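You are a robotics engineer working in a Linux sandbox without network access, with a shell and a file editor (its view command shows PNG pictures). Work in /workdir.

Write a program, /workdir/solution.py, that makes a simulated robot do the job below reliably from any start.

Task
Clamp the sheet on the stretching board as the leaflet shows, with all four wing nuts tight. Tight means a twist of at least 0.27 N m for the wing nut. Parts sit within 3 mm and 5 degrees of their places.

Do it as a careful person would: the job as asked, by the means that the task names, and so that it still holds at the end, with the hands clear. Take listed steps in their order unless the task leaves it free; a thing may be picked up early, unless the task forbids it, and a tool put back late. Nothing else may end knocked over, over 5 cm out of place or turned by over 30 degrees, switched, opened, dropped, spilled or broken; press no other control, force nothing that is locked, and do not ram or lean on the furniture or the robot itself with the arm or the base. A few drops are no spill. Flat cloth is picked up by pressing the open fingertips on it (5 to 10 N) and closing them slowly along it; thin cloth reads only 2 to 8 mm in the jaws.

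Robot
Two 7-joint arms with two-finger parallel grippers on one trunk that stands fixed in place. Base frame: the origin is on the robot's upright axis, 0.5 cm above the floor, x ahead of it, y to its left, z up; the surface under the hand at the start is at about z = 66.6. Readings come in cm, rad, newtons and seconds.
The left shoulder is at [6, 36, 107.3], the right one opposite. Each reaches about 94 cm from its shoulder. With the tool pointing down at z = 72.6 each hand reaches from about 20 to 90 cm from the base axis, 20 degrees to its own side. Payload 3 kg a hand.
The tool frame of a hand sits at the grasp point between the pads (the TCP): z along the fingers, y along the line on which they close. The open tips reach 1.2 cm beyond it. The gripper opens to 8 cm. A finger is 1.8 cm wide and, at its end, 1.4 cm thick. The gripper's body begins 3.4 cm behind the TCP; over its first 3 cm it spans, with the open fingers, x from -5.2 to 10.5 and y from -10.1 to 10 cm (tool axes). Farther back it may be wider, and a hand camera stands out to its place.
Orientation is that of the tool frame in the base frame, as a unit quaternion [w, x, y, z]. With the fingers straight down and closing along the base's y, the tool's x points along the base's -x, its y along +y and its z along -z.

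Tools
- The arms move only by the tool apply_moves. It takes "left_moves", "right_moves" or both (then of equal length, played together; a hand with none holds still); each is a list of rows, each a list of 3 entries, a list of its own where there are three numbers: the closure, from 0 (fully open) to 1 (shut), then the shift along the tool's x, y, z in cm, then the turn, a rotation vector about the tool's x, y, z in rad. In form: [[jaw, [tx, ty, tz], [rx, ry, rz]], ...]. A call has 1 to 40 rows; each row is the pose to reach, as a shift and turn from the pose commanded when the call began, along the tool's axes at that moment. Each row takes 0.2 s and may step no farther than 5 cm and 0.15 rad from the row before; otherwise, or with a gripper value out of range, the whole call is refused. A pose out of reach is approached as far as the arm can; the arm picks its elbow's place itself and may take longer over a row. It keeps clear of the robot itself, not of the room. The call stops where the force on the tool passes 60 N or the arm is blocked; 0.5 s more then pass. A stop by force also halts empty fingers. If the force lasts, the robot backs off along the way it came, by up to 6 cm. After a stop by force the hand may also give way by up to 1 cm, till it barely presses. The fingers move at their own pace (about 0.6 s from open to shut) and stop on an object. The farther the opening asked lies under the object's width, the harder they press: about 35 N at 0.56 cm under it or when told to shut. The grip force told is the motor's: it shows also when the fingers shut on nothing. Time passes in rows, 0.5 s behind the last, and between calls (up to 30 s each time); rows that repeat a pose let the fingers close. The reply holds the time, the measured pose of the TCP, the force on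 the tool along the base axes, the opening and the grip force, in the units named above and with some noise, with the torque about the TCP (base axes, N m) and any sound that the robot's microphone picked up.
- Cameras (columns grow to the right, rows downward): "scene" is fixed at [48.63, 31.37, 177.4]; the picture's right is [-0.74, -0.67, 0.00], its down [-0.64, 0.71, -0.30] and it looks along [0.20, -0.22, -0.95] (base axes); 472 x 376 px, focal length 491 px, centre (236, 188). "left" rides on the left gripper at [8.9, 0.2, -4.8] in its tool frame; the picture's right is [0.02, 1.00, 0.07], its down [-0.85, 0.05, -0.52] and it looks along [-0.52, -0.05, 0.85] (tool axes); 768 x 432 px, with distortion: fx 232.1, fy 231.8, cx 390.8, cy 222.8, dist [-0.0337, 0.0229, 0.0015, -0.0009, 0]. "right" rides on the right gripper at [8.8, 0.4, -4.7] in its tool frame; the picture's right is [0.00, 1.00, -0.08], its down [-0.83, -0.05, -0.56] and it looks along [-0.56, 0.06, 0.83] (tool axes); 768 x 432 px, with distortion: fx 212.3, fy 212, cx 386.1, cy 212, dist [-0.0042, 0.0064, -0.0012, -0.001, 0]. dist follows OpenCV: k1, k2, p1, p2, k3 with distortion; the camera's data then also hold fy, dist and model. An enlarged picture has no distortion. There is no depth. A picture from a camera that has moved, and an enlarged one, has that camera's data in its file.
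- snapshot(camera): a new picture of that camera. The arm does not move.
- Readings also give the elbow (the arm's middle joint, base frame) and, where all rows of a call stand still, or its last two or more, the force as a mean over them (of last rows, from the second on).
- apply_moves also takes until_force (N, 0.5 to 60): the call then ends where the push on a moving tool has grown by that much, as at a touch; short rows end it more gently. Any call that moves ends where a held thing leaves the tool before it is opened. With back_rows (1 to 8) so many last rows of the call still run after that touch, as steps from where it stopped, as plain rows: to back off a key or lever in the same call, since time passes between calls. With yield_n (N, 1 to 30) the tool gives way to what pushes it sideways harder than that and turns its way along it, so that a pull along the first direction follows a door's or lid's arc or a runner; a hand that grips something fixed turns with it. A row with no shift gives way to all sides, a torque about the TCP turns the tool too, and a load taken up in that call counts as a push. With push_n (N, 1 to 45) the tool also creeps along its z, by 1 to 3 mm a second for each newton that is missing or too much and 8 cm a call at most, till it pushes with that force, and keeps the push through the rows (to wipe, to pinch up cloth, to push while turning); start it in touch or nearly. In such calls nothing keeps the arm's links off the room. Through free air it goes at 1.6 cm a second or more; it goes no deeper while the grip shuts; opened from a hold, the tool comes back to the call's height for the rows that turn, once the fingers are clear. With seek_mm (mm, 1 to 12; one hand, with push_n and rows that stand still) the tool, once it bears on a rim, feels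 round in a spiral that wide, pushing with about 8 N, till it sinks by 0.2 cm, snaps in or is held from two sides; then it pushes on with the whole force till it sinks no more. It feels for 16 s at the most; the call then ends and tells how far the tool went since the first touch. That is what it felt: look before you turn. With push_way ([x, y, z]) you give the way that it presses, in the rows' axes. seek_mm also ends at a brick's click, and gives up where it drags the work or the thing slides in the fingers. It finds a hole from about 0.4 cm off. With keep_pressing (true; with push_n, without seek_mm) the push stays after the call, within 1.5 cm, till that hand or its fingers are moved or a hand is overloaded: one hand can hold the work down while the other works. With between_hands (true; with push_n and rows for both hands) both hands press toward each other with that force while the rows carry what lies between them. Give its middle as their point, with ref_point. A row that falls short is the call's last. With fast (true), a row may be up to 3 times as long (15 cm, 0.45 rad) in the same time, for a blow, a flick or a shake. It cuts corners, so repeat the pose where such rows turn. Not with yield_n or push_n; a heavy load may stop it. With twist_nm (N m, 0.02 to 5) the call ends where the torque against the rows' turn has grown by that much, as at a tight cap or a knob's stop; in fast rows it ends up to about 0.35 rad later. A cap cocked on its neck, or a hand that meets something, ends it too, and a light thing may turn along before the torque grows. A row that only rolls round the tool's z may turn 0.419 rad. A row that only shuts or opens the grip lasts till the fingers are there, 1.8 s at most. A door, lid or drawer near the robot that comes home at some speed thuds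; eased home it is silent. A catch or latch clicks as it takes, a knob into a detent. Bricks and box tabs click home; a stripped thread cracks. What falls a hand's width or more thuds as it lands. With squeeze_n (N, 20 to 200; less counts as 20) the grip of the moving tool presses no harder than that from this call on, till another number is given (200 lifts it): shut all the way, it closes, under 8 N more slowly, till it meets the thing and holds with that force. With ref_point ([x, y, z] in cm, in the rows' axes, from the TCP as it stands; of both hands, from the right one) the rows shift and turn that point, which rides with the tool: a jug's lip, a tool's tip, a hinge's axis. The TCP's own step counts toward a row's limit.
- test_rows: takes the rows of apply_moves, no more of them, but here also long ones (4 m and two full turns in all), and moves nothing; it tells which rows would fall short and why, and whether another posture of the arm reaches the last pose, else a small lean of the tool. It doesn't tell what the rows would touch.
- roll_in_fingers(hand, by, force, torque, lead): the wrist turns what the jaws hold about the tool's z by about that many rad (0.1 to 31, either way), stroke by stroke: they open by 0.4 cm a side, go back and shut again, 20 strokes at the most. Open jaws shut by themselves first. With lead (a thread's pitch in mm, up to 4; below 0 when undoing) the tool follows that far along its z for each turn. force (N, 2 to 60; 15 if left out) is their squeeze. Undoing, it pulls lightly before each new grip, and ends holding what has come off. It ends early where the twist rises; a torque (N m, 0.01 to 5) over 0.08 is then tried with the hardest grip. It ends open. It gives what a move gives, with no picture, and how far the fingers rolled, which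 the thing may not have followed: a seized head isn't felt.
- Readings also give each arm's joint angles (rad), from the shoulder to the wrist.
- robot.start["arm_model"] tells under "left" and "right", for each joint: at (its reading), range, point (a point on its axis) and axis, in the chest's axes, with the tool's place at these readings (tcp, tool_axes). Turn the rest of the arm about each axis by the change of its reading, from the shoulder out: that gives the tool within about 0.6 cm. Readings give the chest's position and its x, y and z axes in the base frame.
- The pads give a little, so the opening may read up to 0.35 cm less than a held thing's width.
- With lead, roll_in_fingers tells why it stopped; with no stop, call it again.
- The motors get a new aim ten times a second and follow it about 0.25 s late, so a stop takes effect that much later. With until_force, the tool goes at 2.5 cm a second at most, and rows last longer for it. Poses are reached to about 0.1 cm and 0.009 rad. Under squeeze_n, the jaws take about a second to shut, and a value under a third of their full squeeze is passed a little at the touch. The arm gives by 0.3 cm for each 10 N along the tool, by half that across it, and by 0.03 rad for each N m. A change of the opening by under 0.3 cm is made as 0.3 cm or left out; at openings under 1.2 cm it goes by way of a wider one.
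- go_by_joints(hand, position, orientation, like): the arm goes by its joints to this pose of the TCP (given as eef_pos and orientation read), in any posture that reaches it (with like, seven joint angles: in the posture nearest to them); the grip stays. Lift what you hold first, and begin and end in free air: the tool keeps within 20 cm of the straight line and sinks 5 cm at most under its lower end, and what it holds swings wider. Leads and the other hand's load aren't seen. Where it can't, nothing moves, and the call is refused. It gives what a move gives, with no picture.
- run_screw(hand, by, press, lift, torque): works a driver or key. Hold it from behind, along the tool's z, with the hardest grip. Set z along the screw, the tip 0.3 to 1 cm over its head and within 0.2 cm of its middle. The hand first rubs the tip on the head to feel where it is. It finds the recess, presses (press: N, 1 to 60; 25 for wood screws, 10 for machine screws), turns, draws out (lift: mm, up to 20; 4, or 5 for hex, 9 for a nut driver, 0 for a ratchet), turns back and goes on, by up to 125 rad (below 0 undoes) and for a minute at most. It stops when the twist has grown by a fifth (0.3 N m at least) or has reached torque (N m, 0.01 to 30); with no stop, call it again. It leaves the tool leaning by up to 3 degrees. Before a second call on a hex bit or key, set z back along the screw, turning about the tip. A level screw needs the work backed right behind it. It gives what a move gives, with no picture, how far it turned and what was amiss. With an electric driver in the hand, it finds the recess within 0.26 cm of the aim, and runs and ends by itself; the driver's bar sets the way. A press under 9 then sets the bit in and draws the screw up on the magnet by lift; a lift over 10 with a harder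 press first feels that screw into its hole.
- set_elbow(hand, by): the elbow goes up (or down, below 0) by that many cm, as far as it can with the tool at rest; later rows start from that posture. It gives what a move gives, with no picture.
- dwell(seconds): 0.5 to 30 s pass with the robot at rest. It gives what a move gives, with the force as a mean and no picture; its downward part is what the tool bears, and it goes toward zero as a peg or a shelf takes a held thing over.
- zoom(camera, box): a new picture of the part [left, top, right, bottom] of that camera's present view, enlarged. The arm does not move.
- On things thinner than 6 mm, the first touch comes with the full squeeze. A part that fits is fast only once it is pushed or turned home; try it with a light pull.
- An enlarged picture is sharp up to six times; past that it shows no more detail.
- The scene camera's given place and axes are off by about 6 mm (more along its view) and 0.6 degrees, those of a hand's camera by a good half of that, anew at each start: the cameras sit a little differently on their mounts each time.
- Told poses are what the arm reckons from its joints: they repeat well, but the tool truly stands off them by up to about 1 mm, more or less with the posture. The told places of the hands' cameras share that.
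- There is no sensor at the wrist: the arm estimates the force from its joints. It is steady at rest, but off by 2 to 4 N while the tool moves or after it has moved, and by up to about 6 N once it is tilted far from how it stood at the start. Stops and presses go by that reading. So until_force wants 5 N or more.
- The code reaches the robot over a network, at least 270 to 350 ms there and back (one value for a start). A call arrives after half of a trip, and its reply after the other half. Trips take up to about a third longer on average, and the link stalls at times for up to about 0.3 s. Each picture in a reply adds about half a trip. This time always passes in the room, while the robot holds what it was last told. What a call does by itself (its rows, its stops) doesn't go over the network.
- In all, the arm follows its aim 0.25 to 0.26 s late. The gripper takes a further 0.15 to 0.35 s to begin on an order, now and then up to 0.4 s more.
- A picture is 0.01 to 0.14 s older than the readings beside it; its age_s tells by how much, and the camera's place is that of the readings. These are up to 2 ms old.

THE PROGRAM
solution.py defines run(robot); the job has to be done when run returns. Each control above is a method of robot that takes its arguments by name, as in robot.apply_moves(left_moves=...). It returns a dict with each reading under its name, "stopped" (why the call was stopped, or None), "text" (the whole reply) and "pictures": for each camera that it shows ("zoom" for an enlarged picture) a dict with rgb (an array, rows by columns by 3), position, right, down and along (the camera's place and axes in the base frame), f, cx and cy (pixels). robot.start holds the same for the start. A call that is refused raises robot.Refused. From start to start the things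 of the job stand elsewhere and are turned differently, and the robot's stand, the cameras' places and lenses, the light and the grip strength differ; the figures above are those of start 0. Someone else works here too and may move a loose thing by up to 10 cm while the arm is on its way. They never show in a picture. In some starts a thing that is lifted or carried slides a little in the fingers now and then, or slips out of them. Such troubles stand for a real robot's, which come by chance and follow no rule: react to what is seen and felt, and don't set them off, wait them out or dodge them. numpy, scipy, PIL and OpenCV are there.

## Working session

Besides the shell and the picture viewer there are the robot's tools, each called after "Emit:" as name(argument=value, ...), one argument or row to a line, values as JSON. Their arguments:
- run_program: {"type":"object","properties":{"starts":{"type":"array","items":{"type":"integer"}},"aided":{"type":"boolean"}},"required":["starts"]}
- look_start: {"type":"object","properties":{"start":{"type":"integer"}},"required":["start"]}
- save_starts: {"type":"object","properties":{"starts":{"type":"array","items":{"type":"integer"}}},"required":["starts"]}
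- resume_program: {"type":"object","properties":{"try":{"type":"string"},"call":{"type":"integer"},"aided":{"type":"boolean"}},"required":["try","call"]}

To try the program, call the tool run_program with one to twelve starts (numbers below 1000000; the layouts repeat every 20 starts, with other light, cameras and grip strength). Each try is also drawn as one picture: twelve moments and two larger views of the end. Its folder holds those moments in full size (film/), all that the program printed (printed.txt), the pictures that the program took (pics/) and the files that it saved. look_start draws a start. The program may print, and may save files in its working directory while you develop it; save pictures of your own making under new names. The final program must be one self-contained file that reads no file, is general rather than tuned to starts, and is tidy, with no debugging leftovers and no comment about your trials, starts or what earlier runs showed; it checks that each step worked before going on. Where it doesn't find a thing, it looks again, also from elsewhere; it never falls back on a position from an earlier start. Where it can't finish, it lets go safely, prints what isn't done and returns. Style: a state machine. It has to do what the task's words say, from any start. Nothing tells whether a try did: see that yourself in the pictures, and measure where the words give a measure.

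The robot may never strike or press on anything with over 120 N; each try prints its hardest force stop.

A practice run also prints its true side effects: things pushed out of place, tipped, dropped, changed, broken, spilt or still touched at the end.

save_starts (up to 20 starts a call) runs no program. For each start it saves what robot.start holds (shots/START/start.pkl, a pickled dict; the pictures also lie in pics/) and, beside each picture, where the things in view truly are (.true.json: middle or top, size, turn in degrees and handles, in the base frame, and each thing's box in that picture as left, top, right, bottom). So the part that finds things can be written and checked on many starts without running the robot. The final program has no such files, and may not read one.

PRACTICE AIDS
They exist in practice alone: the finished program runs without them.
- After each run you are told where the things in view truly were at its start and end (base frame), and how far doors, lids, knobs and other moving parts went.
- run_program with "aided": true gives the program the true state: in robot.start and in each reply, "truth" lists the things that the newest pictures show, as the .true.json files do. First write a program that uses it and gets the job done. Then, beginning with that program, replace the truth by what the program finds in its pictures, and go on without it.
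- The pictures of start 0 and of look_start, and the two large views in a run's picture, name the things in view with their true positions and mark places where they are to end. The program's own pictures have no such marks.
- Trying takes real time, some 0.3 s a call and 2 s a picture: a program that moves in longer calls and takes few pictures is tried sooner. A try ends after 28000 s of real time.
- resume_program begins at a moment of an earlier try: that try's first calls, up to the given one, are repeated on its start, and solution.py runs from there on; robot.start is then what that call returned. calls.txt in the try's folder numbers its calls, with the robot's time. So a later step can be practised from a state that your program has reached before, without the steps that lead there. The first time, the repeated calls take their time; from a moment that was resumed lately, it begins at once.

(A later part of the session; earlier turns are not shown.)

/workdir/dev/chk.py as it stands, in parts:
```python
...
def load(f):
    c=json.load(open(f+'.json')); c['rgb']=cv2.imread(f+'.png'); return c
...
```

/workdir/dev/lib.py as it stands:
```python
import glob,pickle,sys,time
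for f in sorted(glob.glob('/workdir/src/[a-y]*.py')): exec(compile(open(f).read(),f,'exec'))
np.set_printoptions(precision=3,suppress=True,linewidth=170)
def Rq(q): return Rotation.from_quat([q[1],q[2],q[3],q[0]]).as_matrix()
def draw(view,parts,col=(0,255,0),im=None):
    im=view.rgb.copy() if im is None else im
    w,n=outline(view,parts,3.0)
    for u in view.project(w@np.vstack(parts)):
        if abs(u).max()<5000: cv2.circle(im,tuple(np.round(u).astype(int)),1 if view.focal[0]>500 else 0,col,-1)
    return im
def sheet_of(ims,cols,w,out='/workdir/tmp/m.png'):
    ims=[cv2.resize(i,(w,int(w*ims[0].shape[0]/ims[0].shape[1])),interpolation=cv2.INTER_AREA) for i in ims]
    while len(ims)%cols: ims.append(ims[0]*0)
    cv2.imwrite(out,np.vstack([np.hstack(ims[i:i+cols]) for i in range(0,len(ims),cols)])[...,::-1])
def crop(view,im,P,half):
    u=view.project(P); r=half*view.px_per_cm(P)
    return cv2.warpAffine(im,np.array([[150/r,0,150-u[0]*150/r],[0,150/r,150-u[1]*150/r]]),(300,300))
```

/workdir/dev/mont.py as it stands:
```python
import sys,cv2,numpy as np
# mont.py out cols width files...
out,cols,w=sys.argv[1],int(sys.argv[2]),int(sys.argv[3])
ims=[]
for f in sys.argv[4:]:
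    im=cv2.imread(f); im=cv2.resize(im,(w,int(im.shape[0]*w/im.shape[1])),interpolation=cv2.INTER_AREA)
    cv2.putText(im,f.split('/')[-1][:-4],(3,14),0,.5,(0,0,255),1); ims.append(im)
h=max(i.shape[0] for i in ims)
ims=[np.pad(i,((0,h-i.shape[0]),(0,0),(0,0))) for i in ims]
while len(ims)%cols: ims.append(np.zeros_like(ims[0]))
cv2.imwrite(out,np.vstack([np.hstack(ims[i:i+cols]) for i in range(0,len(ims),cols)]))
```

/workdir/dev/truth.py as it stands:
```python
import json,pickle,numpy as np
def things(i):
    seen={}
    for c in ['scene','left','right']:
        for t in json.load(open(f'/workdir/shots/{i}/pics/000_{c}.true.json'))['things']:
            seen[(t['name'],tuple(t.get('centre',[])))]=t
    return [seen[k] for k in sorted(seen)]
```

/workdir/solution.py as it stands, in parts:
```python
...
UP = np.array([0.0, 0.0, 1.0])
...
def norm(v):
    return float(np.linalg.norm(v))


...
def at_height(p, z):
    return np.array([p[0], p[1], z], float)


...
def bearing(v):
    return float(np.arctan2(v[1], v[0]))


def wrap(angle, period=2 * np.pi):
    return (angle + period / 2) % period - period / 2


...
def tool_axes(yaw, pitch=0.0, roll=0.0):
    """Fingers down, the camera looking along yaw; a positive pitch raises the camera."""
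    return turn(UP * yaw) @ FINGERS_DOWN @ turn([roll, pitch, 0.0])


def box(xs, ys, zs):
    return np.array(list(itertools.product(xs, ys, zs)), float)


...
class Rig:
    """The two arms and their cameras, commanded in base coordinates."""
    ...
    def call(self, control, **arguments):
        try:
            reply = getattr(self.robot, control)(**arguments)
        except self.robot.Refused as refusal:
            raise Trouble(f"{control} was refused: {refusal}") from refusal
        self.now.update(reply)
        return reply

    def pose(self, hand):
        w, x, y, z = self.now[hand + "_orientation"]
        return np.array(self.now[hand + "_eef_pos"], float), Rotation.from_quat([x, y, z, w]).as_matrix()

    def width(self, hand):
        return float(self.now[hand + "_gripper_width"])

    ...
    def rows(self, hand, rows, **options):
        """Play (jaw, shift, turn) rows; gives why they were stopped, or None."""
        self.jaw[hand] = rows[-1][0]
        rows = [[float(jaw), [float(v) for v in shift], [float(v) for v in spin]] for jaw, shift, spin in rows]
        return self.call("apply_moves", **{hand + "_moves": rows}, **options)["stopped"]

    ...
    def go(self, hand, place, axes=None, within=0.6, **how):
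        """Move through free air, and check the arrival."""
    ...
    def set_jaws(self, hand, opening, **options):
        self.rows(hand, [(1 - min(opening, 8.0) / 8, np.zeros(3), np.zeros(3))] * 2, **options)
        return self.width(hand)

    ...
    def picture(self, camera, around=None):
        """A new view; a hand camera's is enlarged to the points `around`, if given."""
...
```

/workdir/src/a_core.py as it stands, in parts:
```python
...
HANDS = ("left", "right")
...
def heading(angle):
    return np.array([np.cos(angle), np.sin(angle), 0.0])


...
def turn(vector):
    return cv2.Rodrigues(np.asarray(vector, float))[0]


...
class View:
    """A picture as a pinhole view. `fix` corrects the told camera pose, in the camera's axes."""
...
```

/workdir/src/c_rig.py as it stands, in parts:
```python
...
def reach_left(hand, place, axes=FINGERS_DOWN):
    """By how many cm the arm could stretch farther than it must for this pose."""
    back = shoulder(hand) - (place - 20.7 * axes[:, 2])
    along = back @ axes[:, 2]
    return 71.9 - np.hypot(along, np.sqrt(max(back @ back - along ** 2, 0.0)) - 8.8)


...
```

```bash
cd /workdir && grep -v -E "^(left|chest|right_[a-z ]*:|clock)" runs/011_start7/printed.txt | head -30 | cut -c1-400; ls runs/011_start7/pics; python3 dev/mont.py tmp/m.png 3 500 runs/011_start7/pics/*zoom*.png
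```

```text
{'name': 'wing nut', 'centre': [50.5, 6.3, 67.0], 'size': [3.4, 1.3, 1.6], 'yaw': -159.0, 'tilt': 0, 'foot_top_z': [66.1, 67.8]}
at 178.7 [50.59, 6.32, 67.73] [-2.5, -1.1, 2.6] [0.2, -0.07, 0.2] 4.42 0.0 -0.75 
shut 180.8 [50.58, 6.34, 67.74] [-1.8, -0.3, 0.8] [0.0, -0.01, 0.05] 3.25 37.3 -0.75 
over 187.3 [40.77, -4.69, 70.27] [-1.1, -0.8, 2.6] [0.18, -0.07, 0.49] 3.25 37.0 -1.3 
{'name': 'wing nut', 'centre': [40.9, -4.7, 69.5], 'size': [3.4, 1.3, 1.6], 'yaw': -110.0, 'tilt': 0, 'foot_top_z': [68.7, 70.3]}
push 189.9 [40.78, -4.67, 69.88] [-3.0, 0.1, 7.3] [-0.15, -0.22, 0.43] 3.25 37.1 -1.293 
right_eef_pos: [40.78, -4.67, 69.88]
right_gripper_width: 3.25
right_grasp_force: 37.1
right joints allow a turn about the tool's z of: [4.887, -2.443]
{'name': 'wing nut', 'centre': [40.9, -4.7, 69.1], 'size': [3.4, 1.3, 1.6], 'yaw': -110.0, 'tilt': 0, 'foot_top_z': [68.3, 69.9]}
turn 193.4 [40.94, -4.77, 69.47] [4.0, -3.3, 3.3] [0.02, 0.14, 0.32] 3.25 36.7 1.082 
right_eef_pos: [40.94, -4.77, 69.47]
right_gripper_width: 3.25
right_grasp_force: 36.7
right joints allow a turn about the tool's z of: [1.92, -5.585]
open 195.3 [40.94, -4.78, 69.47] [0.1, -0.6, -0.5] [-0.01, 0.03, 0.24] 4.45 0.1 1.084 
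{'name': 'wing nut', 'centre': [40.8, -4.7, 68.7], 'size': [3.4, 1.3, 1.6], 'yaw': 70.0, 'tilt': 0, 'foot_top_z': [67.9, 69.5]}
shut 200.4 [40.77, -4.71, 69.28] [0.7, 0.0, -0.3] [0.16, 0.26, 0.19] 3.25 36.5 -1.286 
turn 203.4 [40.94, -4.76, 69.25] [3.1, -4.8, 4.9] [-0.01, 0.21, 0.12] 3.25 37.0 1.061 
open 205.3 [40.94, -4.77, 69.24] [0.1, -0.3, 0.0] [0.01, 0.13, 0.12] 4.45 0.1 1.059 
{'name': 'wing nut', 'centre': [40.8, -4.7, 68.6], 'size': [3.4, 1.3, 1.6], 'yaw': -111.0, 'tilt': 0, 'foot_top_z': [67.8, 69.4]}
shut 210.7 [40.78, -4.71, 69.04] [-0.4, 0.6, -0.1] [0.03, 0.0, 0.21] 3.25 36.6 -1.279 
turn 213.8 [40.91, -4.77, 69.0] [-0.4, -3.8, 5.6] [-0.05, 0.05, 0.1] 3.25 36.8 1.044 
open 215.9 [40.9, -4.77, 69.0] [-0.5, -1.0, 0.1] [-0.03, -0.01, 0.1] 4.45 0.0 1.042 
([40.8, -4.7, 68.6], 69.0, 0)
shut 221.0 [40.77, -4.73, 68.78] [-3.0, 1.3, -0.2] [-0.03, -0.27, 0.17] 3.25 36.8 -1.272 
turn 224.0 [40.92, -4.79, 68.72] [0.9, -5.0, 5.5] [-0.07, 0.0, 0.14] 3.25 36.7 1.047 
open 225.9 [40.92, -4.79, 68.73] [-0.8, 0.0, 0.0] [-0.07, -0.08, 0.15] 4.45 0.1 1.047 
([40.8, -4.7, 68.6], -111.0, 0)
129_zoom.json
129_zoom.png
131_right.json
131_right.png
132_scene.json
132_scene.png
136_zoom.json
136_zoom.png
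138_zoom.json
138_zoom.png
141_zoom.json
141_zoom.png
144_zoom.json
144_zoom.png
146_zoom.json
146_zoom.png
150_zoom.json
150_zoom.png
156_zoom.json
156_zoom.png
161_zoom.json
161_zoom.png
167_zoom.json
167_zoom.png
173_zoom.json
173_zoom.png
175_scene.json
175_scene.png
```

View /workdir/tmp/m.png

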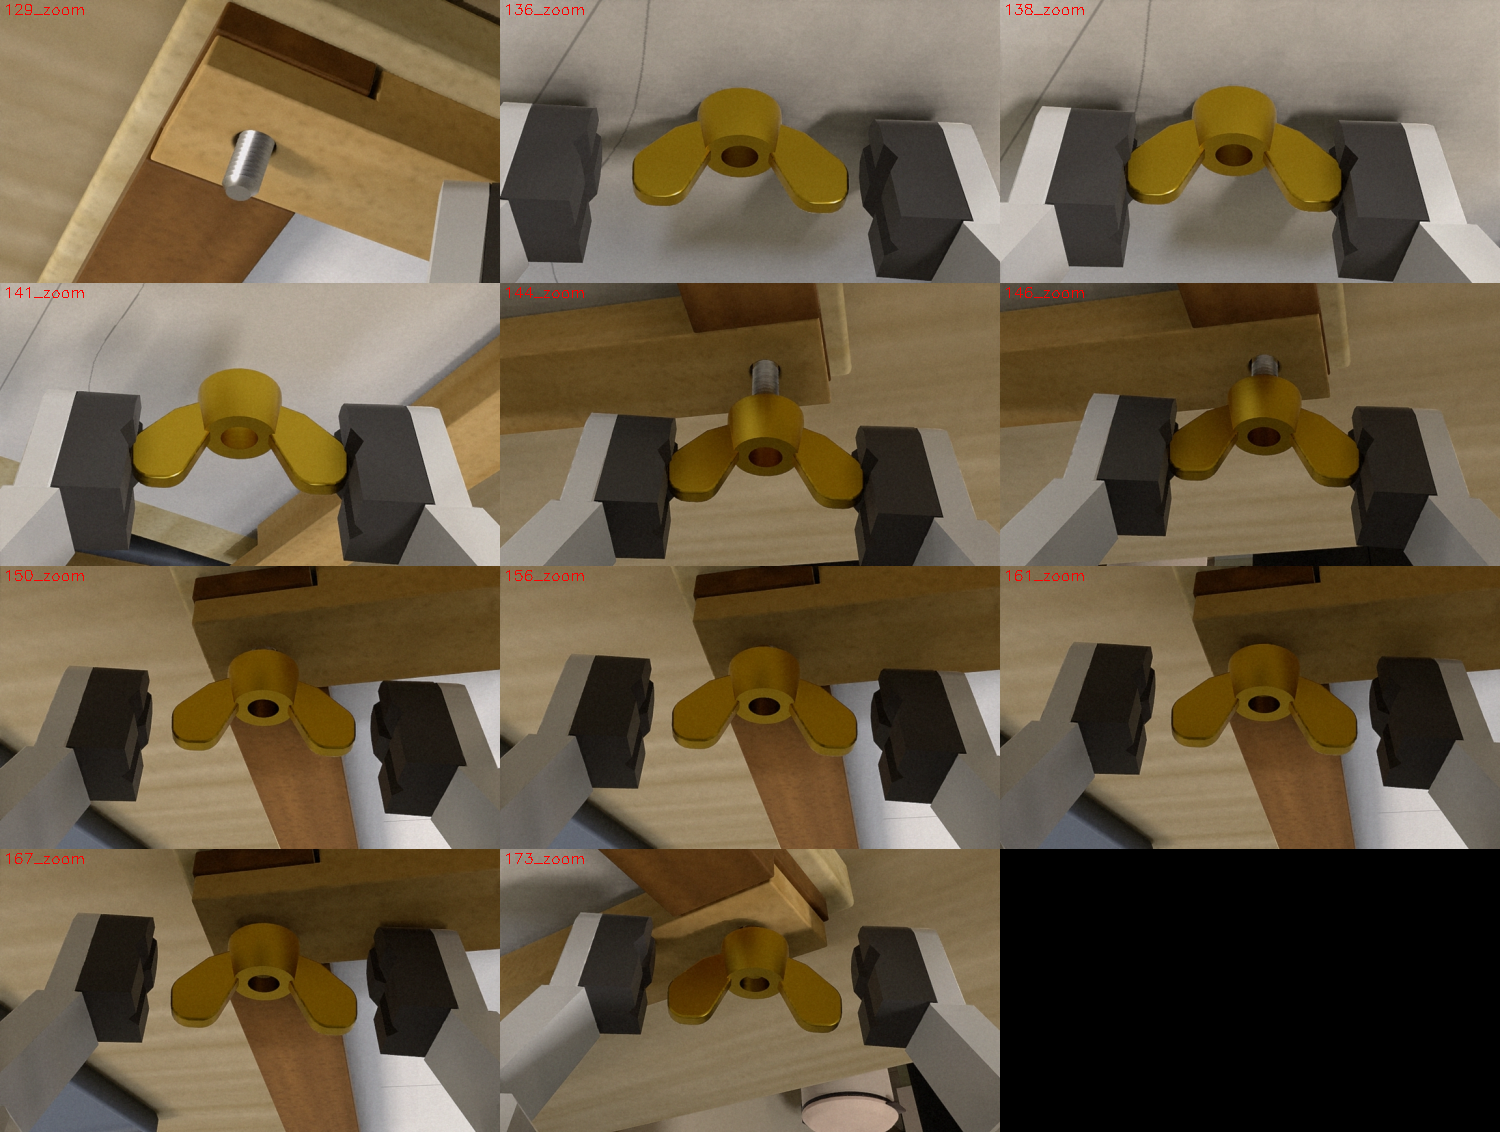

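```bash
cd /workdir && tail -3 runs/011_start7/calls.txt | cut -c1-200; cat > dev/exp2.py <<'EOF'

import pickle
np.set_printoptions(precision=3,suppress=True,linewidth=170)
def run(robot):
    robot.start.update(robot.dwell(seconds=.5))
    rig=Rig(robot); h='right'
    rig.fix[h]=np.array([-0.2210,0.0939,0.3732,-0.00213,-0.00092,0.00917]); rig.picture(h); rig.picture('scene')
    S=np.array([40.85,-4.74,68.36]); C=np.array([50.69,5.92,66.145]); k=1.034; kz=.93
    def near(name,P): return min([t for t in rig.now['truth'] if t['name']==name],key=lambda t:norm(np.array(t['centre'])-P))
    def show(tag,full=False):
        r=rig.now; print(tag,r['clock'],r[h+'_eef_pos'],r[h+'_force'],r[h+'_moment'],r[h+'_gripper_width'],r[h+'_grasp_force'],'yaw %.3f'%bearing(-rig.pose(h)[1][:,0]),(r['stopped'] or '')[:50])
        if full: print(r['text'][:300])
    def look():
        rig.picture(h,S+box([-2,2],[-2,2],[-1,1])); t=near('wing nut',S); b=near('stretching board',S); print('   ',t['centre'],t['yaw'],t['tilt'],t['foot_top_z'],b['centre'],b['yaw'])
    t=near('wing nut',S)
    yaw=np.radians(t['yaw']+90); yaw=2.2+wrap(yaw-2.2,np.pi); R=tool_axes(yaw); g=at_height(S,67.45+1.65)
    rig.go(h,g+UP*2,R,hold=1,opening=4.4); rig.go(h,g,R,step=1,hold=1); show('at')
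    Z=np.zeros(3)
    for i in range(14):
        rig.set_jaws(h,0,squeeze_n=200); show('shut')
        st=rig.rows(h,[(1,Z,UP*np.pi*(j+1)/16) for j in range(16)],twist_nm=.3); show('turn')
        if st: break
        rig.set_jaws(h,4.4); look()
        rig.rows(h,[(rig.jaw[h],Z,-UP*np.pi*(j+1)/8) for j in range(8)])
    rig.call('dwell',seconds=.5); show('dwell'); look()
    for tw in (.3,.4,.5,.7,1.0):
        st=rig.rows(h,[(1,Z,UP*.02*(j+1)) for j in range(20)],twist_nm=tw); show('tw%.1f'%tw,0); rig.call('dwell',seconds=.5); show('dwell'); look()
        rig.set_jaws(h,4.4); show('open'); rig.set_jaws(h,0); show('shut')
    rig.set_jaws(h,4.4);  rig.go(h,g+UP*5); rig.picture('scene')
EOF
cat src/[a-c]*.py dev/exp2.py > solution.py
```

```text
142 233.8 s zoom
143 235.2 s apply_moves
144 235.5 s snapshot
```

Emit:
resume_program(
  try="runs/011_start7",
  call=144,
  aided=true,
)

```text
start 7: the program ran to its end; ended at 386 s after 72 calls; force stops 0; side effects: none; picture: runs/012_start7/film.png
truly, at the start (base frame, cm): stretching board middle [50.7, 5.9, 66.4], turned 83.0 degrees; short clamp bar middle [47.2, 31.6, 65.7], turned -177.0 degrees; long clamp bar middle [48.2, 25.7, 65.7], turned 4.0 degrees; short clamp bar middle [43.1, -27.8, 65.7], turned -167.0 degrees; long clamp bar middle [44.0, -21.8, 65.7], turned -173.0 degrees; wing nut middle [61.2, 31.1, 65.7], turned 81.0 degrees; wing nut middle [46.3, 37.4, 65.7], turned -169.0 degrees; wing nut middle [56.6, -28.1, 65.7], turned -26.0 degrees; wing nut middle [49.3, -38.9, 65.2], turned 26.0 degrees; clamp bar tray middle [49.3, 31.8, 65.1], turned -90.0 degrees; stretcher leaflet middle [78.0, 4.7, 76.1], turned -105.0 degrees; wing nut tray middle [44.2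, -26.1, 65.1], turned -83.0 degrees
truly, at the end (base frame, cm): stretching board middle [50.5, 5.6, 66.4], turned 84.0 degrees; short clamp bar middle [47.2, 31.6, 65.7], turned -177.0 degrees; long clamp bar middle [48.2, 25.7, 65.7], turned 4.0 degrees; short clamp bar middle [49.3, -6.2, 66.8], turned 174.0 degrees; long clamp bar middle [42.2, 6.6, 66.8], turned -96.0 degrees; wing nut middle [61.2, 31.1, 65.7], turned 81.0 degrees; wing nut middle [46.3, 37.4, 65.7], turned -169.0 degrees; wing nut middle [56.4, -28.0, 65.7], turned -26.0 degrees; wing nut middle [40.9, -5.2, 68.2], turned -92.0 degrees; wing nut tray middle [44.2, -26.1, 65.1], turned -83.0 degrees; clamp bar tray middle [49.3, 31.8, 65.1], turned -90.0 degrees; stretcher leaflet middle [78.0, 4.7, 76.1], turned -105.0 degrees
orque grew by
dwell 326.7 [40.86, -4.76, 69.08] [-0.4, -0.5, 1.9] [-0.02, 0.02, 0.39] 3.25 36.7 yaw 0.474 
    [40.8, -4.7, 68.2] -64.0 0 [67.4, 69.1] [50.7, 5.9, 66.4] 83.0
tw0.3 333.9 [40.86, -4.76, 69.08] [-2.5, 0.6, 1.8] [-0.08, -0.08, 0.31] 3.25 36.9 yaw 0.130 stopped in row 19 (right hand): the torque grew by
dwell 335.2 [40.86, -4.76, 69.08] [-2.0, -0.1, 1.0] [-0.04, -0.15, 0.32] 3.25 36.7 yaw 0.132 
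    [40.8, -4.7, 68.2] -83.0 0 [67.4, 69.1] [50.7, 5.9, 66.4] 83.0
open 337.4 [40.85, -4.76, 69.08] [-2.3, -0.1, 1.0] [-0.06, -0.16, 0.36] 4.45 0.1 yaw 0.132 
shut 339.5 [40.85, -4.76, 69.08] [-1.8, 0.2, 1.0] [-0.03, -0.1, 0.37] 3.25 36.8 yaw 0.132 
tw0.4 340.9 [40.85, -4.76, 69.08] [-0.7, 1.2, 1.7] [0.09, 0.05, 0.21] 3.25 36.8 yaw 0.116 stopped in row 3 (right hand): the torque grew by 
dwell 342.2 [40.85, -4.76, 69.07] [-0.6, 1.2, 1.7] [-0.01, 0.1, 0.29] 3.25 37.2 yaw 0.120 
    [40.8, -4.7, 68.2] -84.0 0 [67.4, 69.1] [50.7, 5.9, 66.4] 83.0
open 344.4 [40.85, -4.76, 69.07] [-1.2, 0.9, 1.6] [0.01, 0.03, 0.32] 4.45 0.0 yaw 0.120 
shut 346.3 [40.85, -4.76, 69.07] [-0.5, 1.1, 1.7] [0.05, 0.11, 0.3] 3.25 36.7 yaw 0.122 
tw0.5 352.4 [40.85, -4.76, 69.06] [-0.8, 1.0, 1.7] [0.33, -0.1, 0.27] 3.25 37.0 yaw -0.136 stopped in row 15 (right hand): the torque grew by
dwell 353.7 [40.82, -4.74, 69.06] [-1.0, -1.1, 2.3] [-0.07, -0.04, 0.2] 3.25 37.3 yaw -0.134 
    [40.8, -4.7, 68.2] -97.0 0 [67.4, 69.1] [50.7, 5.9, 66.4] 83.0
open 355.8 [40.82, -4.73, 69.06] [-1.4, -0.2, 2.2] [0.07, -0.12, 0.2] 4.45 0.1 yaw -0.134 
shut 357.4 [40.82, -4.74, 69.05] [0.1, -0.6, 0.7] [0.18, 0.11, 0.02] 3.25 37.0 yaw -0.134 
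tw0.7 366.2 [40.85, -4.76, 68.98] [-1.1, 0.3, -0.6] [0.18, -0.2, 0.44] 3.19 34.8 yaw -0.528 
dwell 367.5 [40.85, -4.77, 69.0] [-1.3, -1.8, 0.4] [0.3, -0.22, 0.21] 3.19 35.6 yaw -0.530 
    [40.9, -4.8, 68.3] -108.0 0 [67.4, 69.1] [50.7, 5.9, 66.4] 83.0
open 370.4 [40.85, -4.77, 69.03] [-0.6, -2.0, -0.3] [0.16, -0.04, 0.15] 4.4 0.0 yaw -0.532 
shut 372.0 [40.86, -4.77, 69.03] [-0.8, -2.6, 0.0] [0.36, -0.06, 0.11] 3.19 36.7 yaw -0.534 
tw1.0 377.3 [40.95, -4.75, 69.02] [2.4, 0.4, 0.6] [-0.05, -0.13, -0.09] 1.71 36.8 yaw -0.942 
dwell 378.7 [40.94, -4.75, 69.02] [1.7, 0.7, 0.6] [-0.36, -0.05, -0.09] 1.71 36.8 yaw -0.941 
    [41.0, -5.2, 68.2] -93.0 0 [67.4, 69.1] [50.6, 5.6, 66.4] 84.0
open 380.9 [40.81, -4.76, 69.08] [-0.4, -1.3, 0.1] [0.06, -0.13, 0.1] 4.4 0.2 yaw -0.932 
shut 382.5 [40.85, -4.75, 69.07] [1.1, -0.1, -1.8] [-0.08, 0.26, -0.11] 1.71 37.3 yaw -0.938
```

```bash
cd /workdir && head -n -22 $(ls -d runs/* | tail -1)/printed.txt | cut -c1-200
```

```text
at 241.2 [40.86, -4.7, 69.09] [-1.5, 0.9, 3.0] [-0.22, -0.11, 0.27] 4.45 0.0 yaw 2.385 
shut 243.3 [40.81, -4.77, 69.12] [-3.3, -2.3, 1.9] [-0.07, -0.06, 0.21] 3.25 37.1 yaw 2.388 
turn 247.8 [40.77, -4.71, 69.08] [-4.1, -0.1, 0.4] [-0.14, -0.22, 0.23] 3.25 36.9 yaw -0.752 
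    [40.8, -4.7, 68.5] 47.0 0 [67.7, 69.3] [50.7, 5.9, 66.4] 83.0
shut 254.1 [40.84, -4.78, 69.12] [-2.7, -0.4, 0.9] [-0.17, -0.13, 0.22] 3.25 37.1 yaw 2.392 
turn 258.2 [40.81, -4.76, 69.08] [-4.4, -2.4, 1.7] [0.05, -0.43, 0.26] 3.25 37.0 yaw -0.755 
    [40.8, -4.7, 68.5] -133.0 0 [67.7, 69.3] [50.7, 5.9, 66.4] 83.0
shut 264.8 [40.85, -4.75, 69.12] [-4.2, -2.5, 0.9] [0.05, -0.25, 0.31] 3.25 36.4 yaw 2.390 
turn 268.9 [40.82, -4.72, 69.08] [-2.9, -3.6, 2.7] [0.22, -0.28, 0.12] 3.25 37.1 yaw -0.756 
    [40.8, -4.7, 68.4] 47.0 0 [67.6, 69.2] [50.7, 5.9, 66.4] 83.0
shut 275.6 [40.85, -4.79, 69.12] [-2.4, -2.4, 1.6] [0.04, 0.14, 0.3] 3.25 37.1 yaw 2.388 
turn 279.6 [40.77, -4.71, 69.11] [-2.8, -1.7, 1.9] [0.25, -0.09, 0.04] 3.25 36.6 yaw -0.754 
    [40.8, -4.7, 68.4] -133.0 0 [67.6, 69.2] [50.7, 5.9, 66.4] 83.0
shut 285.9 [40.82, -4.74, 69.13] [-4.1, -1.0, 1.6] [-0.02, -0.28, 0.22] 3.25 36.7 yaw 2.390 
turn 289.9 [40.8, -4.72, 69.09] [-2.3, -2.2, 0.8] [0.03, -0.15, 0.29] 3.25 36.8 yaw -0.756 
    [40.8, -4.7, 68.3] 46.0 0 [67.5, 69.2] [50.7, 5.9, 66.4] 83.0
shut 296.4 [40.84, -4.71, 69.1] [-2.5, -2.7, 2.3] [-0.07, 0.13, 0.1] 3.25 36.7 yaw 2.390 
turn 303.3 [40.83, -4.71, 69.06] [-3.0, -3.3, 1.9] [0.11, -0.13, 0.28] 3.25 36.9 yaw -0.754 
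    [40.8, -4.7, 68.3] -134.0 0 [67.5, 69.1] [50.7, 5.9, 66.4] 83.0
shut 309.9 [40.85, -4.71, 69.11] [-2.4, -1.2, 2.0] [0.0, 0.03, 0.17] 3.25 36.9 yaw 2.386 
turn 314.8 [40.84, -4.7, 69.07] [-3.3, -2.4, 2.6] [0.31, -0.32, 0.35] 3.25 36.7 yaw -0.756 
    [40.9, -4.7, 68.3] 46.0 0 [67.5, 69.1] [50.7, 5.9, 66.4] 83.0
shut 321.2 [40.88, -4.76, 69.11] [-3.3, -2.6, 2.5] [0.2, -0.1, 0.2] 3.25 36.9 yaw 2.388 
turn 325.4 [40.86, -4.76, 69.08] [-1.7, 0.0, 1.9] [-0.09, -0.06, 0.31] 3.25 36.4 yaw 0.470 stopped in row 11 (right hand): the torque grew by
dwell 326.7 [40.86, -4.76, 69.08] [-0.4, -0.5, 1.9] [-0.02, 0.02, 0.39] 3.25 36.7 yaw 0.474 
    [40.8, -4.7, 68.2] -64.0 0 [67.4, 69.1] [50.7, 5.9, 66.4] 83.0
tw0.3 333.9 [40.86, -4.76, 69.08] [-2.5, 0.6, 1.8] [-0.08, -0.08, 0.31] 3.25 36.9 yaw 0.130 stopped in row 19 (right hand): the torque grew by
dwell 335.2 [40.86, -4.76, 69.08] [-2.0, -0.1, 1.0] [-0.04, -0.15, 0.32] 3.25 36.7 yaw 0.132 
    [40.8, -4.7, 68.2] -83.0 0 [67.4, 69.1] [50.7, 5.9, 66.4] 83.0
```

```bash
cd /workdir && grep -n -E " (32[0-9])\.[0-9] s" runs/012_start7/calls.txt; cat > dev/exp2.py <<'EOF'

import pickle
np.set_printoptions(precision=3,suppress=True,linewidth=170)
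def run(robot):
    robot.start.update(robot.dwell(seconds=.5))
    rig=Rig(robot); h='right'
    rig.fix[h]=np.array([-0.2210,0.0939,0.3732,-0.00213,-0.00092,0.00917]); rig.picture(h); rig.picture('scene')
    S=np.array([40.83,-4.74,68.36]); C=np.array([50.69,5.92,66.145]); k=1.034; kz=.93
    def near(name,P): return min([t for t in rig.now['truth'] if t['name']==name],key=lambda t:norm(np.array(t['centre'])-P))
    def yw(): return bearing(-rig.pose(h)[1][:,0])
    def mz(): return rig.now[h+'_moment'][2]
    def look():
        rig.picture(h,S+box([-2,2],[-2,2],[-1,1])); t=near('wing nut',S); b=near('stretching board',S); return t['yaw'],b['centre'][:2],b['yaw']
    Z=np.zeros(3)
    rig.set_jaws(h,4.4,squeeze_n=200); print(list(rig.now))
    rig.go(h,at_height(S,67.45+1.55),tool_axes(yw()+np.pi/2),hold=1)
    for i in range(16):
        w0=rig.set_jaws(h,0); m0=mz()
        rig.rows(h,[(1,Z,UP*.04*(j+1)) for j in range(4)]); m1=mz(); w1=rig.width(h); snd=[l for l in rig.now['text'].split('\n') if not l.startswith(('left','right','chest','clock'))]
        rig.call('dwell',seconds=.5); m2=mz()
        rig.set_jaws(h,2.4); m3=mz()
        print(i,'yaw %.3f'%yw(),w0,w1,'M',m0,m1,m2,m3,'T %.2f %.2f'%(m1-m3,m2-m3),look(),snd)
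    rig.set_jaws(h,4.4);  rig.go(h,S+UP*5); rig.picture('scene')
EOF
cat src/[a-c]*.py dev/exp2.py > solution.py
```

```text
185:185 321.2 s apply_moves
186:186 325.4 s apply_moves
187:187 326.7 s dwell
188:188 327.0 s zoom
```

Emit:
resume_program(
  try="runs/012_start7",
  call=186,
  aided=true,
)

```text
start 7: the program ran to its end; ended at 444 s after 88 calls; force stops 0; side effects: none; picture: runs/013_start7/film.png
truly, at the start (base frame, cm): stretching board middle [50.7, 5.9, 66.4], turned 83.0 degrees; short clamp bar middle [47.2, 31.6, 65.7], turned -177.0 degrees; long clamp bar middle [48.2, 25.7, 65.7], turned 4.0 degrees; short clamp bar middle [43.1, -27.8, 65.7], turned -167.0 degrees; long clamp bar middle [44.0, -21.8, 65.7], turned -173.0 degrees; wing nut middle [61.2, 31.1, 65.7], turned 81.0 degrees; wing nut middle [46.3, 37.4, 65.7], turned -169.0 degrees; wing nut middle [56.6, -28.1, 65.7], turned -26.0 degrees; wing nut middle [49.3, -38.9, 65.2], turned 26.0 degrees; clamp bar tray middle [49.3, 31.8, 65.1], turned -90.0 degrees; stretcher leaflet middle [78.0, 4.7, 76.1], turned -105.0 degrees; wing nut tray middle [44.2, -26.1, 65.1], turned -83.0 degrees
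truly, at the end (base frame, cm): stretching board middle [50.7, 5.7, 66.4], turned 81.0 degrees; short clamp bar middle [47.2, 31.6, 65.7], turned -177.0 degrees; long clamp bar middle [48.2, 25.7, 65.7], turned 4.0 degrees; short clamp bar middle [49.0, -6.0, 66.8], turned 171.0 degrees; long clamp bar middle [42.4, 7.0, 66.8], turned -99.0 degrees; wing nut middle [61.2, 31.1, 65.7], turned 81.0 degrees; wing nut middle [46.3, 37.4, 65.7], turned -169.0 degrees; wing nut middle [56.4, -28.0, 65.7], turned -26.0 degrees; wing nut middle [40.6, -4.7, 68.2], turned -176.0 degrees; wing nut tray middle [44.2, -26.1, 65.1], turned -83.0 degrees; clamp bar tray middle [49.3, 31.8, 65.1], turned -90.0 degrees; stretcher leaflet middle [78.0, 4.7, 76.1], turned -105.0 degrees
['stopped', 'text', 'clock', 'left_eef_pos', 'left_orientation', 'left_force', 'left_moment', 'left_gripper_width', 'left_grasp_force', 'left_joint angles', 'left_elbow', 'right_eef_pos', 'right_orientation', 'right_force', 'right_moment', 'right_gripper_width', 'right_grasp_force', 'right_joint angles', 'right_elbow', "right joints allow a turn about the tool's z of", 'chest position', 'chest axes', 'stopped in row 11 (right hand)', 'truth', 'pictures', 'arm_model', 'left_mean force', 'right_mean force', 'taken']
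0 yaw 1.887 1.23 1.2 M 0.29 0.39 0.37 0.32 T 0.07 0.05 (-65.0, [50.7, 5.9], 83.0) []
1 yaw 1.724 1.2 1.15 M 0.34 0.18 0.14 0.26 T -0.08 -0.12 (-65.0, [50.7, 5.9], 83.0) []
2 yaw 1.564 1.15 1.15 M 0.28 0.31 0.22 0.07 T 0.24 0.15 (-66.0, [50.7, 5.9], 83.0) []
3 yaw 1.409 1.15 1.15 M 0.07 0.4 0.24 0.19 T 0.21 0.05 (-75.0, [50.7, 5.9], 83.0) []
4 yaw 1.247 1.15 1.15 M 0.28 0.46 0.19 0.17 T 0.29 0.02 (-84.0, [50.7, 5.9], 83.0) []
5 yaw 1.087 1.15 1.15 M 0.18 0.47 0.21 0.15 T 0.32 0.06 (-92.0, [50.7, 5.9], 83.0) []
6 yaw 0.931 1.15 1.18 M 0.19 0.63 0.6 0.36 T 0.27 0.24 (-101.0, [50.7, 5.9], 83.0) []
7 yaw 0.766 1.18 1.18 M 0.39 0.49 0.46 0.07 T 0.42 0.39 (-109.0, [50.7, 5.9], 83.0) []
8 yaw 0.606 1.18 1.18 M 0.43 0.74 0.46 0.11 T 0.63 0.35 (-118.0, [50.7, 5.9], 83.0) []
9 yaw 0.448 1.18 1.18 M 0.3 0.75 0.53 0.11 T 0.64 0.42 (-127.0, [50.7, 5.9], 83.0) []
10 yaw 0.287 1.18 1.2 M 0.41 0.91 0.62 0.12 T 0.79 0.50 (-135.0, [50.6, 5.9], 82.0) []
11 yaw 0.126 1.2 1.23 M 0.55 1.04 0.87 0.2 T 0.84 0.67 (-143.0, [50.6, 5.9], 82.0) []
12 yaw -0.032 1.23 1.26 M 0.55 1.11 0.72 0.23 T 0.88 0.49 (-152.0, [50.6, 5.9], 82.0) []
13 yaw -0.190 1.23 1.26 M 0.67 1.12 0.82 0.18 T 0.94 0.64 (-161.0, [50.6, 5.9], 82.0) []
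14 yaw -0.350 1.23 1.32 M 0.67 1.18 0.79 0.04 T 1.14 0.75 (-169.0, [50.7, 5.8], 82.0) []
15 yaw -0.516 1.29 1.4 M 0.88 1.28 0.9 0.01 T 1.27 0.89 (-176.0, [50.7, 5.7], 81.0) []
```

```bash
cd /workdir && cat > tmp/a.py <<'EOF'
import sys; sys.path.insert(0,'dev')
from lib import *
from truth import things
for i in range(20):
    T=things(i); b=[t for t in T if t['name']=='stretching board'][0]; L=[t for t in T if 'leaflet' in t['name']]
    k=b['size'][0]/26.4; A=turn(UP*np.radians(b['yaw'])); zt=b['foot_top_z'][0]
    S=[np.r_[b['centre'][:2],b['foot_top_z'][1]]+A@[11.43*k*a,8.15*k*c,0] for a in (1,-1) for c in (1,-1)]
    l=L[0]; n=heading(np.radians(l['yaw']+90)); n=n*np.sign(n[0]); u=np.cross(UP,n)
    S.sort(key=lambda s:-s@n)
    foot=np.array(l['centre'])@n-l['size'][1]/2
    slope=l['size'][1]/l['size'][2]
    print(i,'yaw',b['yaw'],'k %.2f'%k,'zt',zt,l['size'],l['tilt'],'foot gap',np.round([foot-s@n for s in S[:2]],1),'at body',np.round([foot-s@n+slope*(s[2]-zt+4) for s in S[:2]],1),'lat',np.round([(s-l['centre'])@u for s in S[:2]],0),'reach',np.round([max(reach_left(h,s+UP*.7) for h in HANDS) for s in S],0))
EOF
python3 tmp/a.py; python3 - <<'EOF'
import json
print([t for t in json.load(open('/workdir/shots/7/pics/000_scene.true.json'))['things'] if 'leaf' in t['name']])
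EOF
```

```text
[{'name': 'stretcher leaflet', 'centre': [78.0, 4.7, 76.1], 'size': [39.8, 18.2, 23.2], 'yaw': -105.0, 'tilt': 0, 'foot_top_z': [64.5, 87.8], 'box': [197, 109, 355, 244]}]Traceback (most recent call last):
  File "/workdir/tmp/a.py", line 8, in <module>
    l=L[0]; n=heading(np.radians(l['yaw']+90)); n=n*np.sign(n[0]); u=np.cross(UP,n)
      ~^^^
IndexError: list index out of range
```

```bash
cd /workdir && sed -i 's/^    l=L\[0\]/    if not L: print(i,"none"); continue\n    l=L[0]/' tmp/a.py && python3 tmp/a.py
```

```text
0 none
1 yaw -172.0 k 1.05 zt 69.2 [38.8, 17.8, 23.8] 0 foot gap [6.6 6.6] at body [12.7 12.7] lat [ 9. -8.] reach [28. 20. 37. 48.]
2 none
3 yaw -99.0 k 0.99 zt 65.4 [38.8, 17.8, 22.7] 0 foot gap [8.7 9.1] at body [14.9 15.3] lat [-14.   8.] reach [21. 17. 33. 31.]
4 yaw -87.0 k 1.15 zt 77.9 [44.2, 20.3, 29.3] 0 foot gap [6.6 8. ] at body [12.9 14.3] lat [ 10. -17.] reach [10.  3. 28. 20.]
5 none
6 yaw -106.0 k 1.05 zt 73.1 [40.1, 18.4, 24.4] 0 foot gap [6.1 6.5] at body [12.3 12.7] lat [-9. 15.] reach [ 7.  1. 20. 18.]
7 yaw 83.0 k 1.03 zt 64.5 [39.8, 18.2, 23.2] 0 foot gap [ 7.6 10.9] at body [13.7 17. ] lat [-16.   7.] reach [18. 20. 30. 35.]
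8 none
9 yaw -100.0 k 1.15 zt 74.2 [45.1, 20.7, 27.1] 0 foot gap [ 7.6 18.2] at body [14.2 24.9] lat [ 10. -14.] reach [14. 19. 32. 34.]
10 yaw -13.0 k 1.08 zt 73.9 [40.6, 18.6, 26.5] 0 foot gap [ 8.6 14.9] at body [14.6 20.9] lat [  1. -15.] reach [12. 11. 37. 35.]
11 none
12 yaw 87.0 k 1.22 zt 83.3 [45.3, 20.8, 30.4] 0 foot gap [15.  17.4] at body [21.4 23.8] lat [-12.  15.] reach [24. 28. 39. 46.]
13 yaw 106.0 k 1.14 zt 90.8 [44.3, 20.3, 30.1] 0 foot gap [15.5 18.3] at body [21.8 24.5] lat [-5. 21.] reach [25. 38. 35. 53.]
14 yaw -94.0 k 1.12 zt 81.4 [44.2, 20.3, 29.7] 0 foot gap [ 8.7 14.9] at body [14.7 21. ] lat [ 15. -10.] reach [22. 25. 38. 41.]
15 none
16 yaw 6.0 k 1.00 zt 58.4 [38.7, 17.7, 22.8] 0 foot gap [11.  11.9] at body [17.2 18.1] lat [10. -6.] reach [17.  9. 33. 27.]
17 none
18 yaw 79.0 k 1.12 zt 78.0 [43.1, 19.8, 29.3] 0 foot gap [ 8.6 13.9] at body [14.7 20. ] lat [  6. -19.] reach [13. 24. 30. 40.]
19 yaw -18.0 k 1.08 zt 64.9 [40.5, 18.6, 25.0] 0 foot gap [ 7.8 11.8] at body [13.9 17.9] lat [-6. 11.] reach [ 9.  3. 24. 27.]
```

View /workdir/runs/013_start7/film.png

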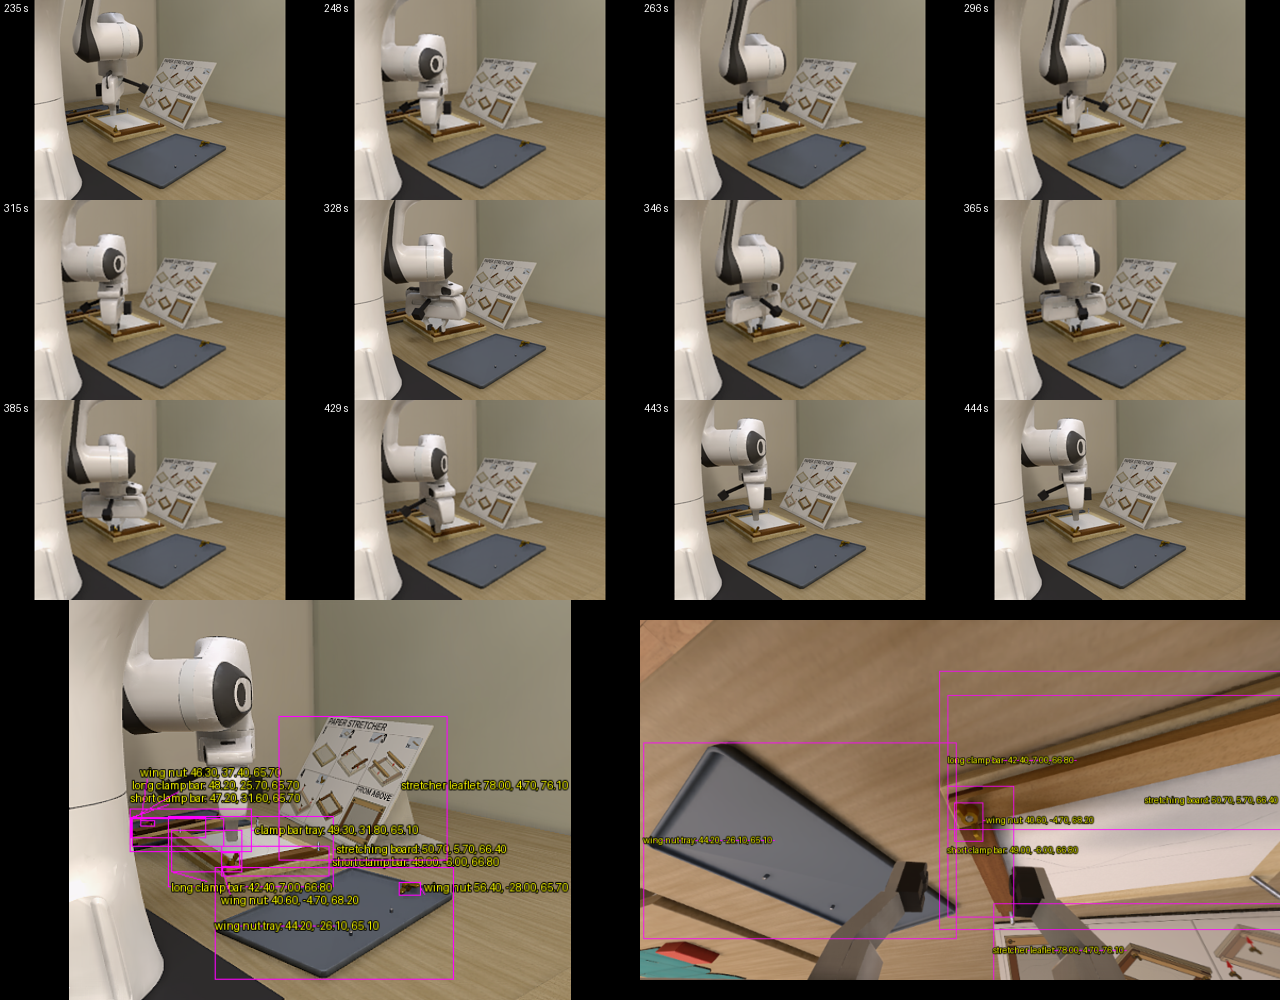

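```bash
cd /workdir && cat > tmp/a.py <<'EOF'
import sys; sys.path.insert(0,'dev')
from lib import *
from truth import things
for i in range(20):
    T=things(i); b=[t for t in T if t['name']=='stretching board'][0]; c=np.array(b['centre'][:2])
    f=lambda n:' '.join('(%d,%d%s)'%(*np.round(t['centre'][:2]-c),'' if n=='wing nut' else ' %d°'%np.degrees(wrap(np.radians(t['yaw']+(90 if n=='tray' else 0)),np.pi))) for t in T if t['name'].endswith(n))
    print(i,c,int(b['yaw']),'N',f('wing nut'),'L',f('long clamp bar'),'S',f('short clamp bar'),'T',f('tray'),[ (t['name'],t['centre']) for t in T if not any(w in t['name'] for w in ('nut','bar','board','leaflet'))])
EOF
python3 tmp/a.py; cat dev/ortho.py | head -40
```

```text
0 [76.   2.5] -11 N (-15,-30) (-10,17) (0,-44) (7,44) L (-3,-22 -32°) (-1,24 -27°) S (-7,-26 -27°) (2,30 -22°) T (4,30 -26°) (-6,-26 -27°) []
1 [45.5 16.4] -172 N (-14,35) (-12,37) (-5,-39) (12,-14) L (2,22 16°) (4,-20 -13°) S (-2,27 27°) (4,-27 -26°) T (-1,26 24°) (4,-26 -10°) []
2 [51.4 12.7] -146 N (-12,44) (0,-49) (2,43) (15,-45) L (-3,28 27°) (6,-22 9°) S (-8,31 24°) (8,-30 -6°) T (-7,32 24°) (7,-30 10°) []
3 [51.9 -0.2] -99 N (-20,-33) (-12,14) (-10,-41) (19,38) L (-7,-22 -39°) (0,25 11°) S (-12,-27 -27°) (2,29 11°) T (1,29 1°) (-10,-25 -24°) []
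4 [66.4  9.5] -87 N (-22,18) (-19,-19) (-3,-46) (-1,19) L (-8,29 -9°) (-6,-25 7°) S (-7,36 -13°) (-6,-32 9°) T (-6,34 2°) (-7,-31 1°) []
5 [79.5  3.6] -125 N (-14,-33) (-7,-18) (14,13) (17,32) L (-14,-19 -45°) (11,21 -39°) S (-18,-24 -31°) (17,27 -29°) T (16,27 -38°) (-19,-23 -41°) []
6 [69.6  2.9] -106 N (-18,-37) (-10,40) (-9,-38) (7,18) L (-12,-20 -6°) (1,26 -13°) S (-12,-26 0°) (2,34 -11°) T (2,32 -3°) (-11,-25 -5°) []
7 [50.7  5.9] 83 N (-4,32) (-1,-45) (6,-34) (10,25) L (-7,-28 6°) (-2,20 4°) S (-8,-34 13°) (-4,26 2°) T (-1,26 0°) (-6,-32 6°) []
8 [60.2 -2.1] -89 N (-15,48) (-10,46) (-2,-39) (9,-44) L (-2,25 4°) (5,-22 6°) S (-5,33 -3°) (4,-32 2°) T (-4,32 9°) (5,-30 12°) []
9 [56.1  1.1] -100 N (-4,45) (-3,-42) (5,-46) (7,23) L (-8,29 6°) (5,-24 0°) S (-9,35 1°) (3,-29 0°) T (-8,35 15°) (5,-30 1°) []
10 [58.8 18.8] -13 N (-12,34) (3,-31) (8,20) (14,-38) L (-2,22 9°) (5,-20 -6°) S (2,31 0°) (3,-26 -11°) T (-1,29 10°) (5,-25 2°) []
11 [60.2 -9.5] 175 N (-13,41) (-9,-38) (-7,43) (1,-44) L (-6,-27 -11°) (-2,23 -11°) S (-6,-34 -16°) (-3,29 -9°) T (-1,28 -4°) (-7,-34 -11°) []
12 [45.7  6.4] 87 N (-5,-52) (7,38) (12,-38) (20,39) L (-1,-21 -1°) (6,25 9°) S (-2,-32 -16°) (6,32 4°) T (7,31 4°) (-1,-30 -3°) []
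13 [41.9 19.6] 106 N (-12,36) (2,33) (8,-21) (8,-50) L (-5,22 6°) (6,-29 20°) S (-4,29 -4°) (8,-35 20°) T (-4,29 5°) (9,-35 19°) []
14 [49.1 -1.5] -94 N (-18,-5) (-14,-41) (3,22) (7,42) L (-4,28 11°) (3,-24 -4°) S (-10,38 31°) (0,-30 0°) T (-6,35 3°) (1,-29 -10°) []
15 [60.   7.6] 14 N (-6,39) (3,40) (3,-44) (5,-36) L (1,-23 0°) (1,22 -6°) S (-1,-27 0°) (1,28 -14°) T (2,26 4°) (-2,-28 -10°) []
16 [50.2  6.4] 6 N (-14,40) (-8,37) (5,-41) (9,-13) L (2,27 -18°) (7,-19 -4°) S (3,33 -4°) (6,-25 -13°) T (1,31 -1°) (7,-24 -9°) []
17 [64.2  1.1] 176 N (-14,-40) (4,-41) (7,31) (12,37) L (0,-19 0°) (6,19 0°) S (-2,-26 -11°) (6,25 0°) T (8,25 0°) (0,-26 -2°) []
18 [53.7 -7. ] 79 N (-4,45) (4,45) (10,-33) (16,-35) L (-4,23 -11°) (4,-24 2°) S (1,30 -11°) (3,-30 3°) T (-1,30 -11°) (2,-29 4°) []
19 [61.1  2.9] -18 N (-20,-43) (-20,-33) (14,28) (27,29) L (-17,-19 -22°) (7,19 -29°) S (-17,-25 -16°) (7,25 -31°) T (-19,-27 -22°) []
from truth import *
import cv2
def proj(c,P):
    d=P-c['position']; w=d@c['along']; x=d@c['right']/w; y=d@c['down']/w
    if 'dist' in c:
        k1,k2,p1,p2,k3=c['dist']; r=x*x+y*y; f=1+k1*r+k2*r*r
        x,y=x*f+2*p1*x*y+p2*(r+2*x*x),y*f+p1*(r+2*y*y)+2*p2*x*y
        w=np.where(r>5,-1,w)
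    u=np.stack([c['cx']+c['f']*x,c['cy']+c.get('fy',c['f'])*y],-1); u[w<=0]=-99; return u.astype('f4')
ims=[]
for i in range(20):
    T=things(i); b=[t for t in T if 'board' in t['name']][0]; z=b['foot_top_z'][0]
    s=pickle.load(open(f'../shots/{i}/start.pkl','rb'))
    k=2.8
    X,Y=np.meshgrid(120-np.arange(int(110*k))/k,85-np.arange(int(165*k))/k,indexing='ij')
    P=np.stack([X,Y,X*0+z],-1); out=np.zeros(X.shape+(3,),'u1')
    mid=(s['left_eef_pos'][1]+s['right_eef_pos'][1])/2
    for c in ['scene','right','left']:
        u=proj(s['pictures'][c],P); im=cv2.remap(np.array(s['pictures'][c]['rgb']),u[...,0],u[...,1],cv2.INTER_LINEAR)
        m=im.sum(-1)>0
        if c=='left': m&=Y>mid
        out[m]=im[m]
    for x in range(20,120,20): cv2.putText(out,str(x),(0,int((120-x)*k)),0,.35,(255,0,0)); cv2.line(out,(0,int((120-x)*k)),(15,int((120-x)*k)),(255,0,0))
    for y in range(-60,80,20): cv2.putText(out,str(y),(int((85-y)*k),300),0,.35,(255,0,0))
    for y in (36,-36): cv2.circle(out,(int((85-y)*k),int(114*k)),int(k*(np.sqrt(71.9**2-(107.3-z-26)**2)+8.8)),(0,0,255))
    cv2.putText(out,str(i),(30,20),0,.7,(255,0,0),2); ims.append(out)
    print(i,[ (c, s['pictures'][c]['rgb'].shape[:2],s['pictures'][c]['f'],s['pictures'][c].get('model')) for c in ('left','right')], np.round(s['pictures']['left']['position']-s['left_eef_pos'],1),s['pictures']['left']['along'])
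cv2.imwrite('../tmp/o.png',np.vstack([np.hstack(ims[r*4:r*4+4]) for r in range(5)])[...,::-1])
```

```bash
cd /workdir && cat > tmp/a.py <<'EOF'
import sys; sys.path.insert(0,'dev')
from lib import *
ims=[]
for s in (2,10,0):
    log=pickle.load(open(f'runs/009_start{s}/log.pkl','rb'))
    print([l[0] for l in log].count('survey'),[l[0] for l in log].count('nut'))
    for tag,h,r,pic,tr in log:
        if tag=='survey':
            v=View(pic); ims.append(v.rgb); print(h,r[h+'_eef_pos'],v.place,v.axes[:,2],v.focal)
sheet_of(ims,4,450)
EOF
python3 tmp/a.py
```

```text
4 8
left [40.77, 36.6, 105.64] [ 33.41  36.39 113.14] [ 0.285 -0.002 -0.959] [356.6 355.8]
left [40.76, 50.61, 105.69] [ 33.39  50.46 113.2 ] [ 0.285 -0.002 -0.959] [356.6 355.8]
right [56.12, -10.12, 105.71] [ 49.4  -10.01 112.39] [ 0.321 -0.02  -0.947] [218.9 218.5]
right [56.11, -24.09, 105.69] [ 49.37 -23.99 112.39] [ 0.321 -0.024 -0.947] [218.9 218.5]
4 8
left [57.56, 42.88, 99.5] [ 49.82  42.69 106.93] [ 0.401 -0.004 -0.916] [236.5 236.6]
left [57.58, 56.85, 99.5] [ 49.84  56.7  106.93] [ 0.401 -0.004 -0.916] [236.5 236.6]
right [58.74, -0.3, 99.45] [ 51.75   0.11 106.37] [ 0.284  0.039 -0.958] [251.3 251.3]
right [58.71, -14.28, 99.48] [ 51.77 -13.82 106.4 ] [ 0.284  0.039 -0.958] [251.3 251.3]
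4 8
left [74.65, 25.64, 92.02] [67.35 25.78 99.  ] [ 0.282 -0.046 -0.958] [232.1 231.8]
left [74.66, 39.67, 91.98] [67.34 39.81 98.99] [ 0.282 -0.046 -0.958] [232.1 231.8]
right [66.31, -16.4, 91.94] [ 59.1  -15.98  98.74] [ 0.329  0.063 -0.942] [212.3 212. ]
right [66.29, -30.43, 91.96] [ 59.11 -30.04  98.76] [ 0.329  0.063 -0.942] [212.3 212. ]
```

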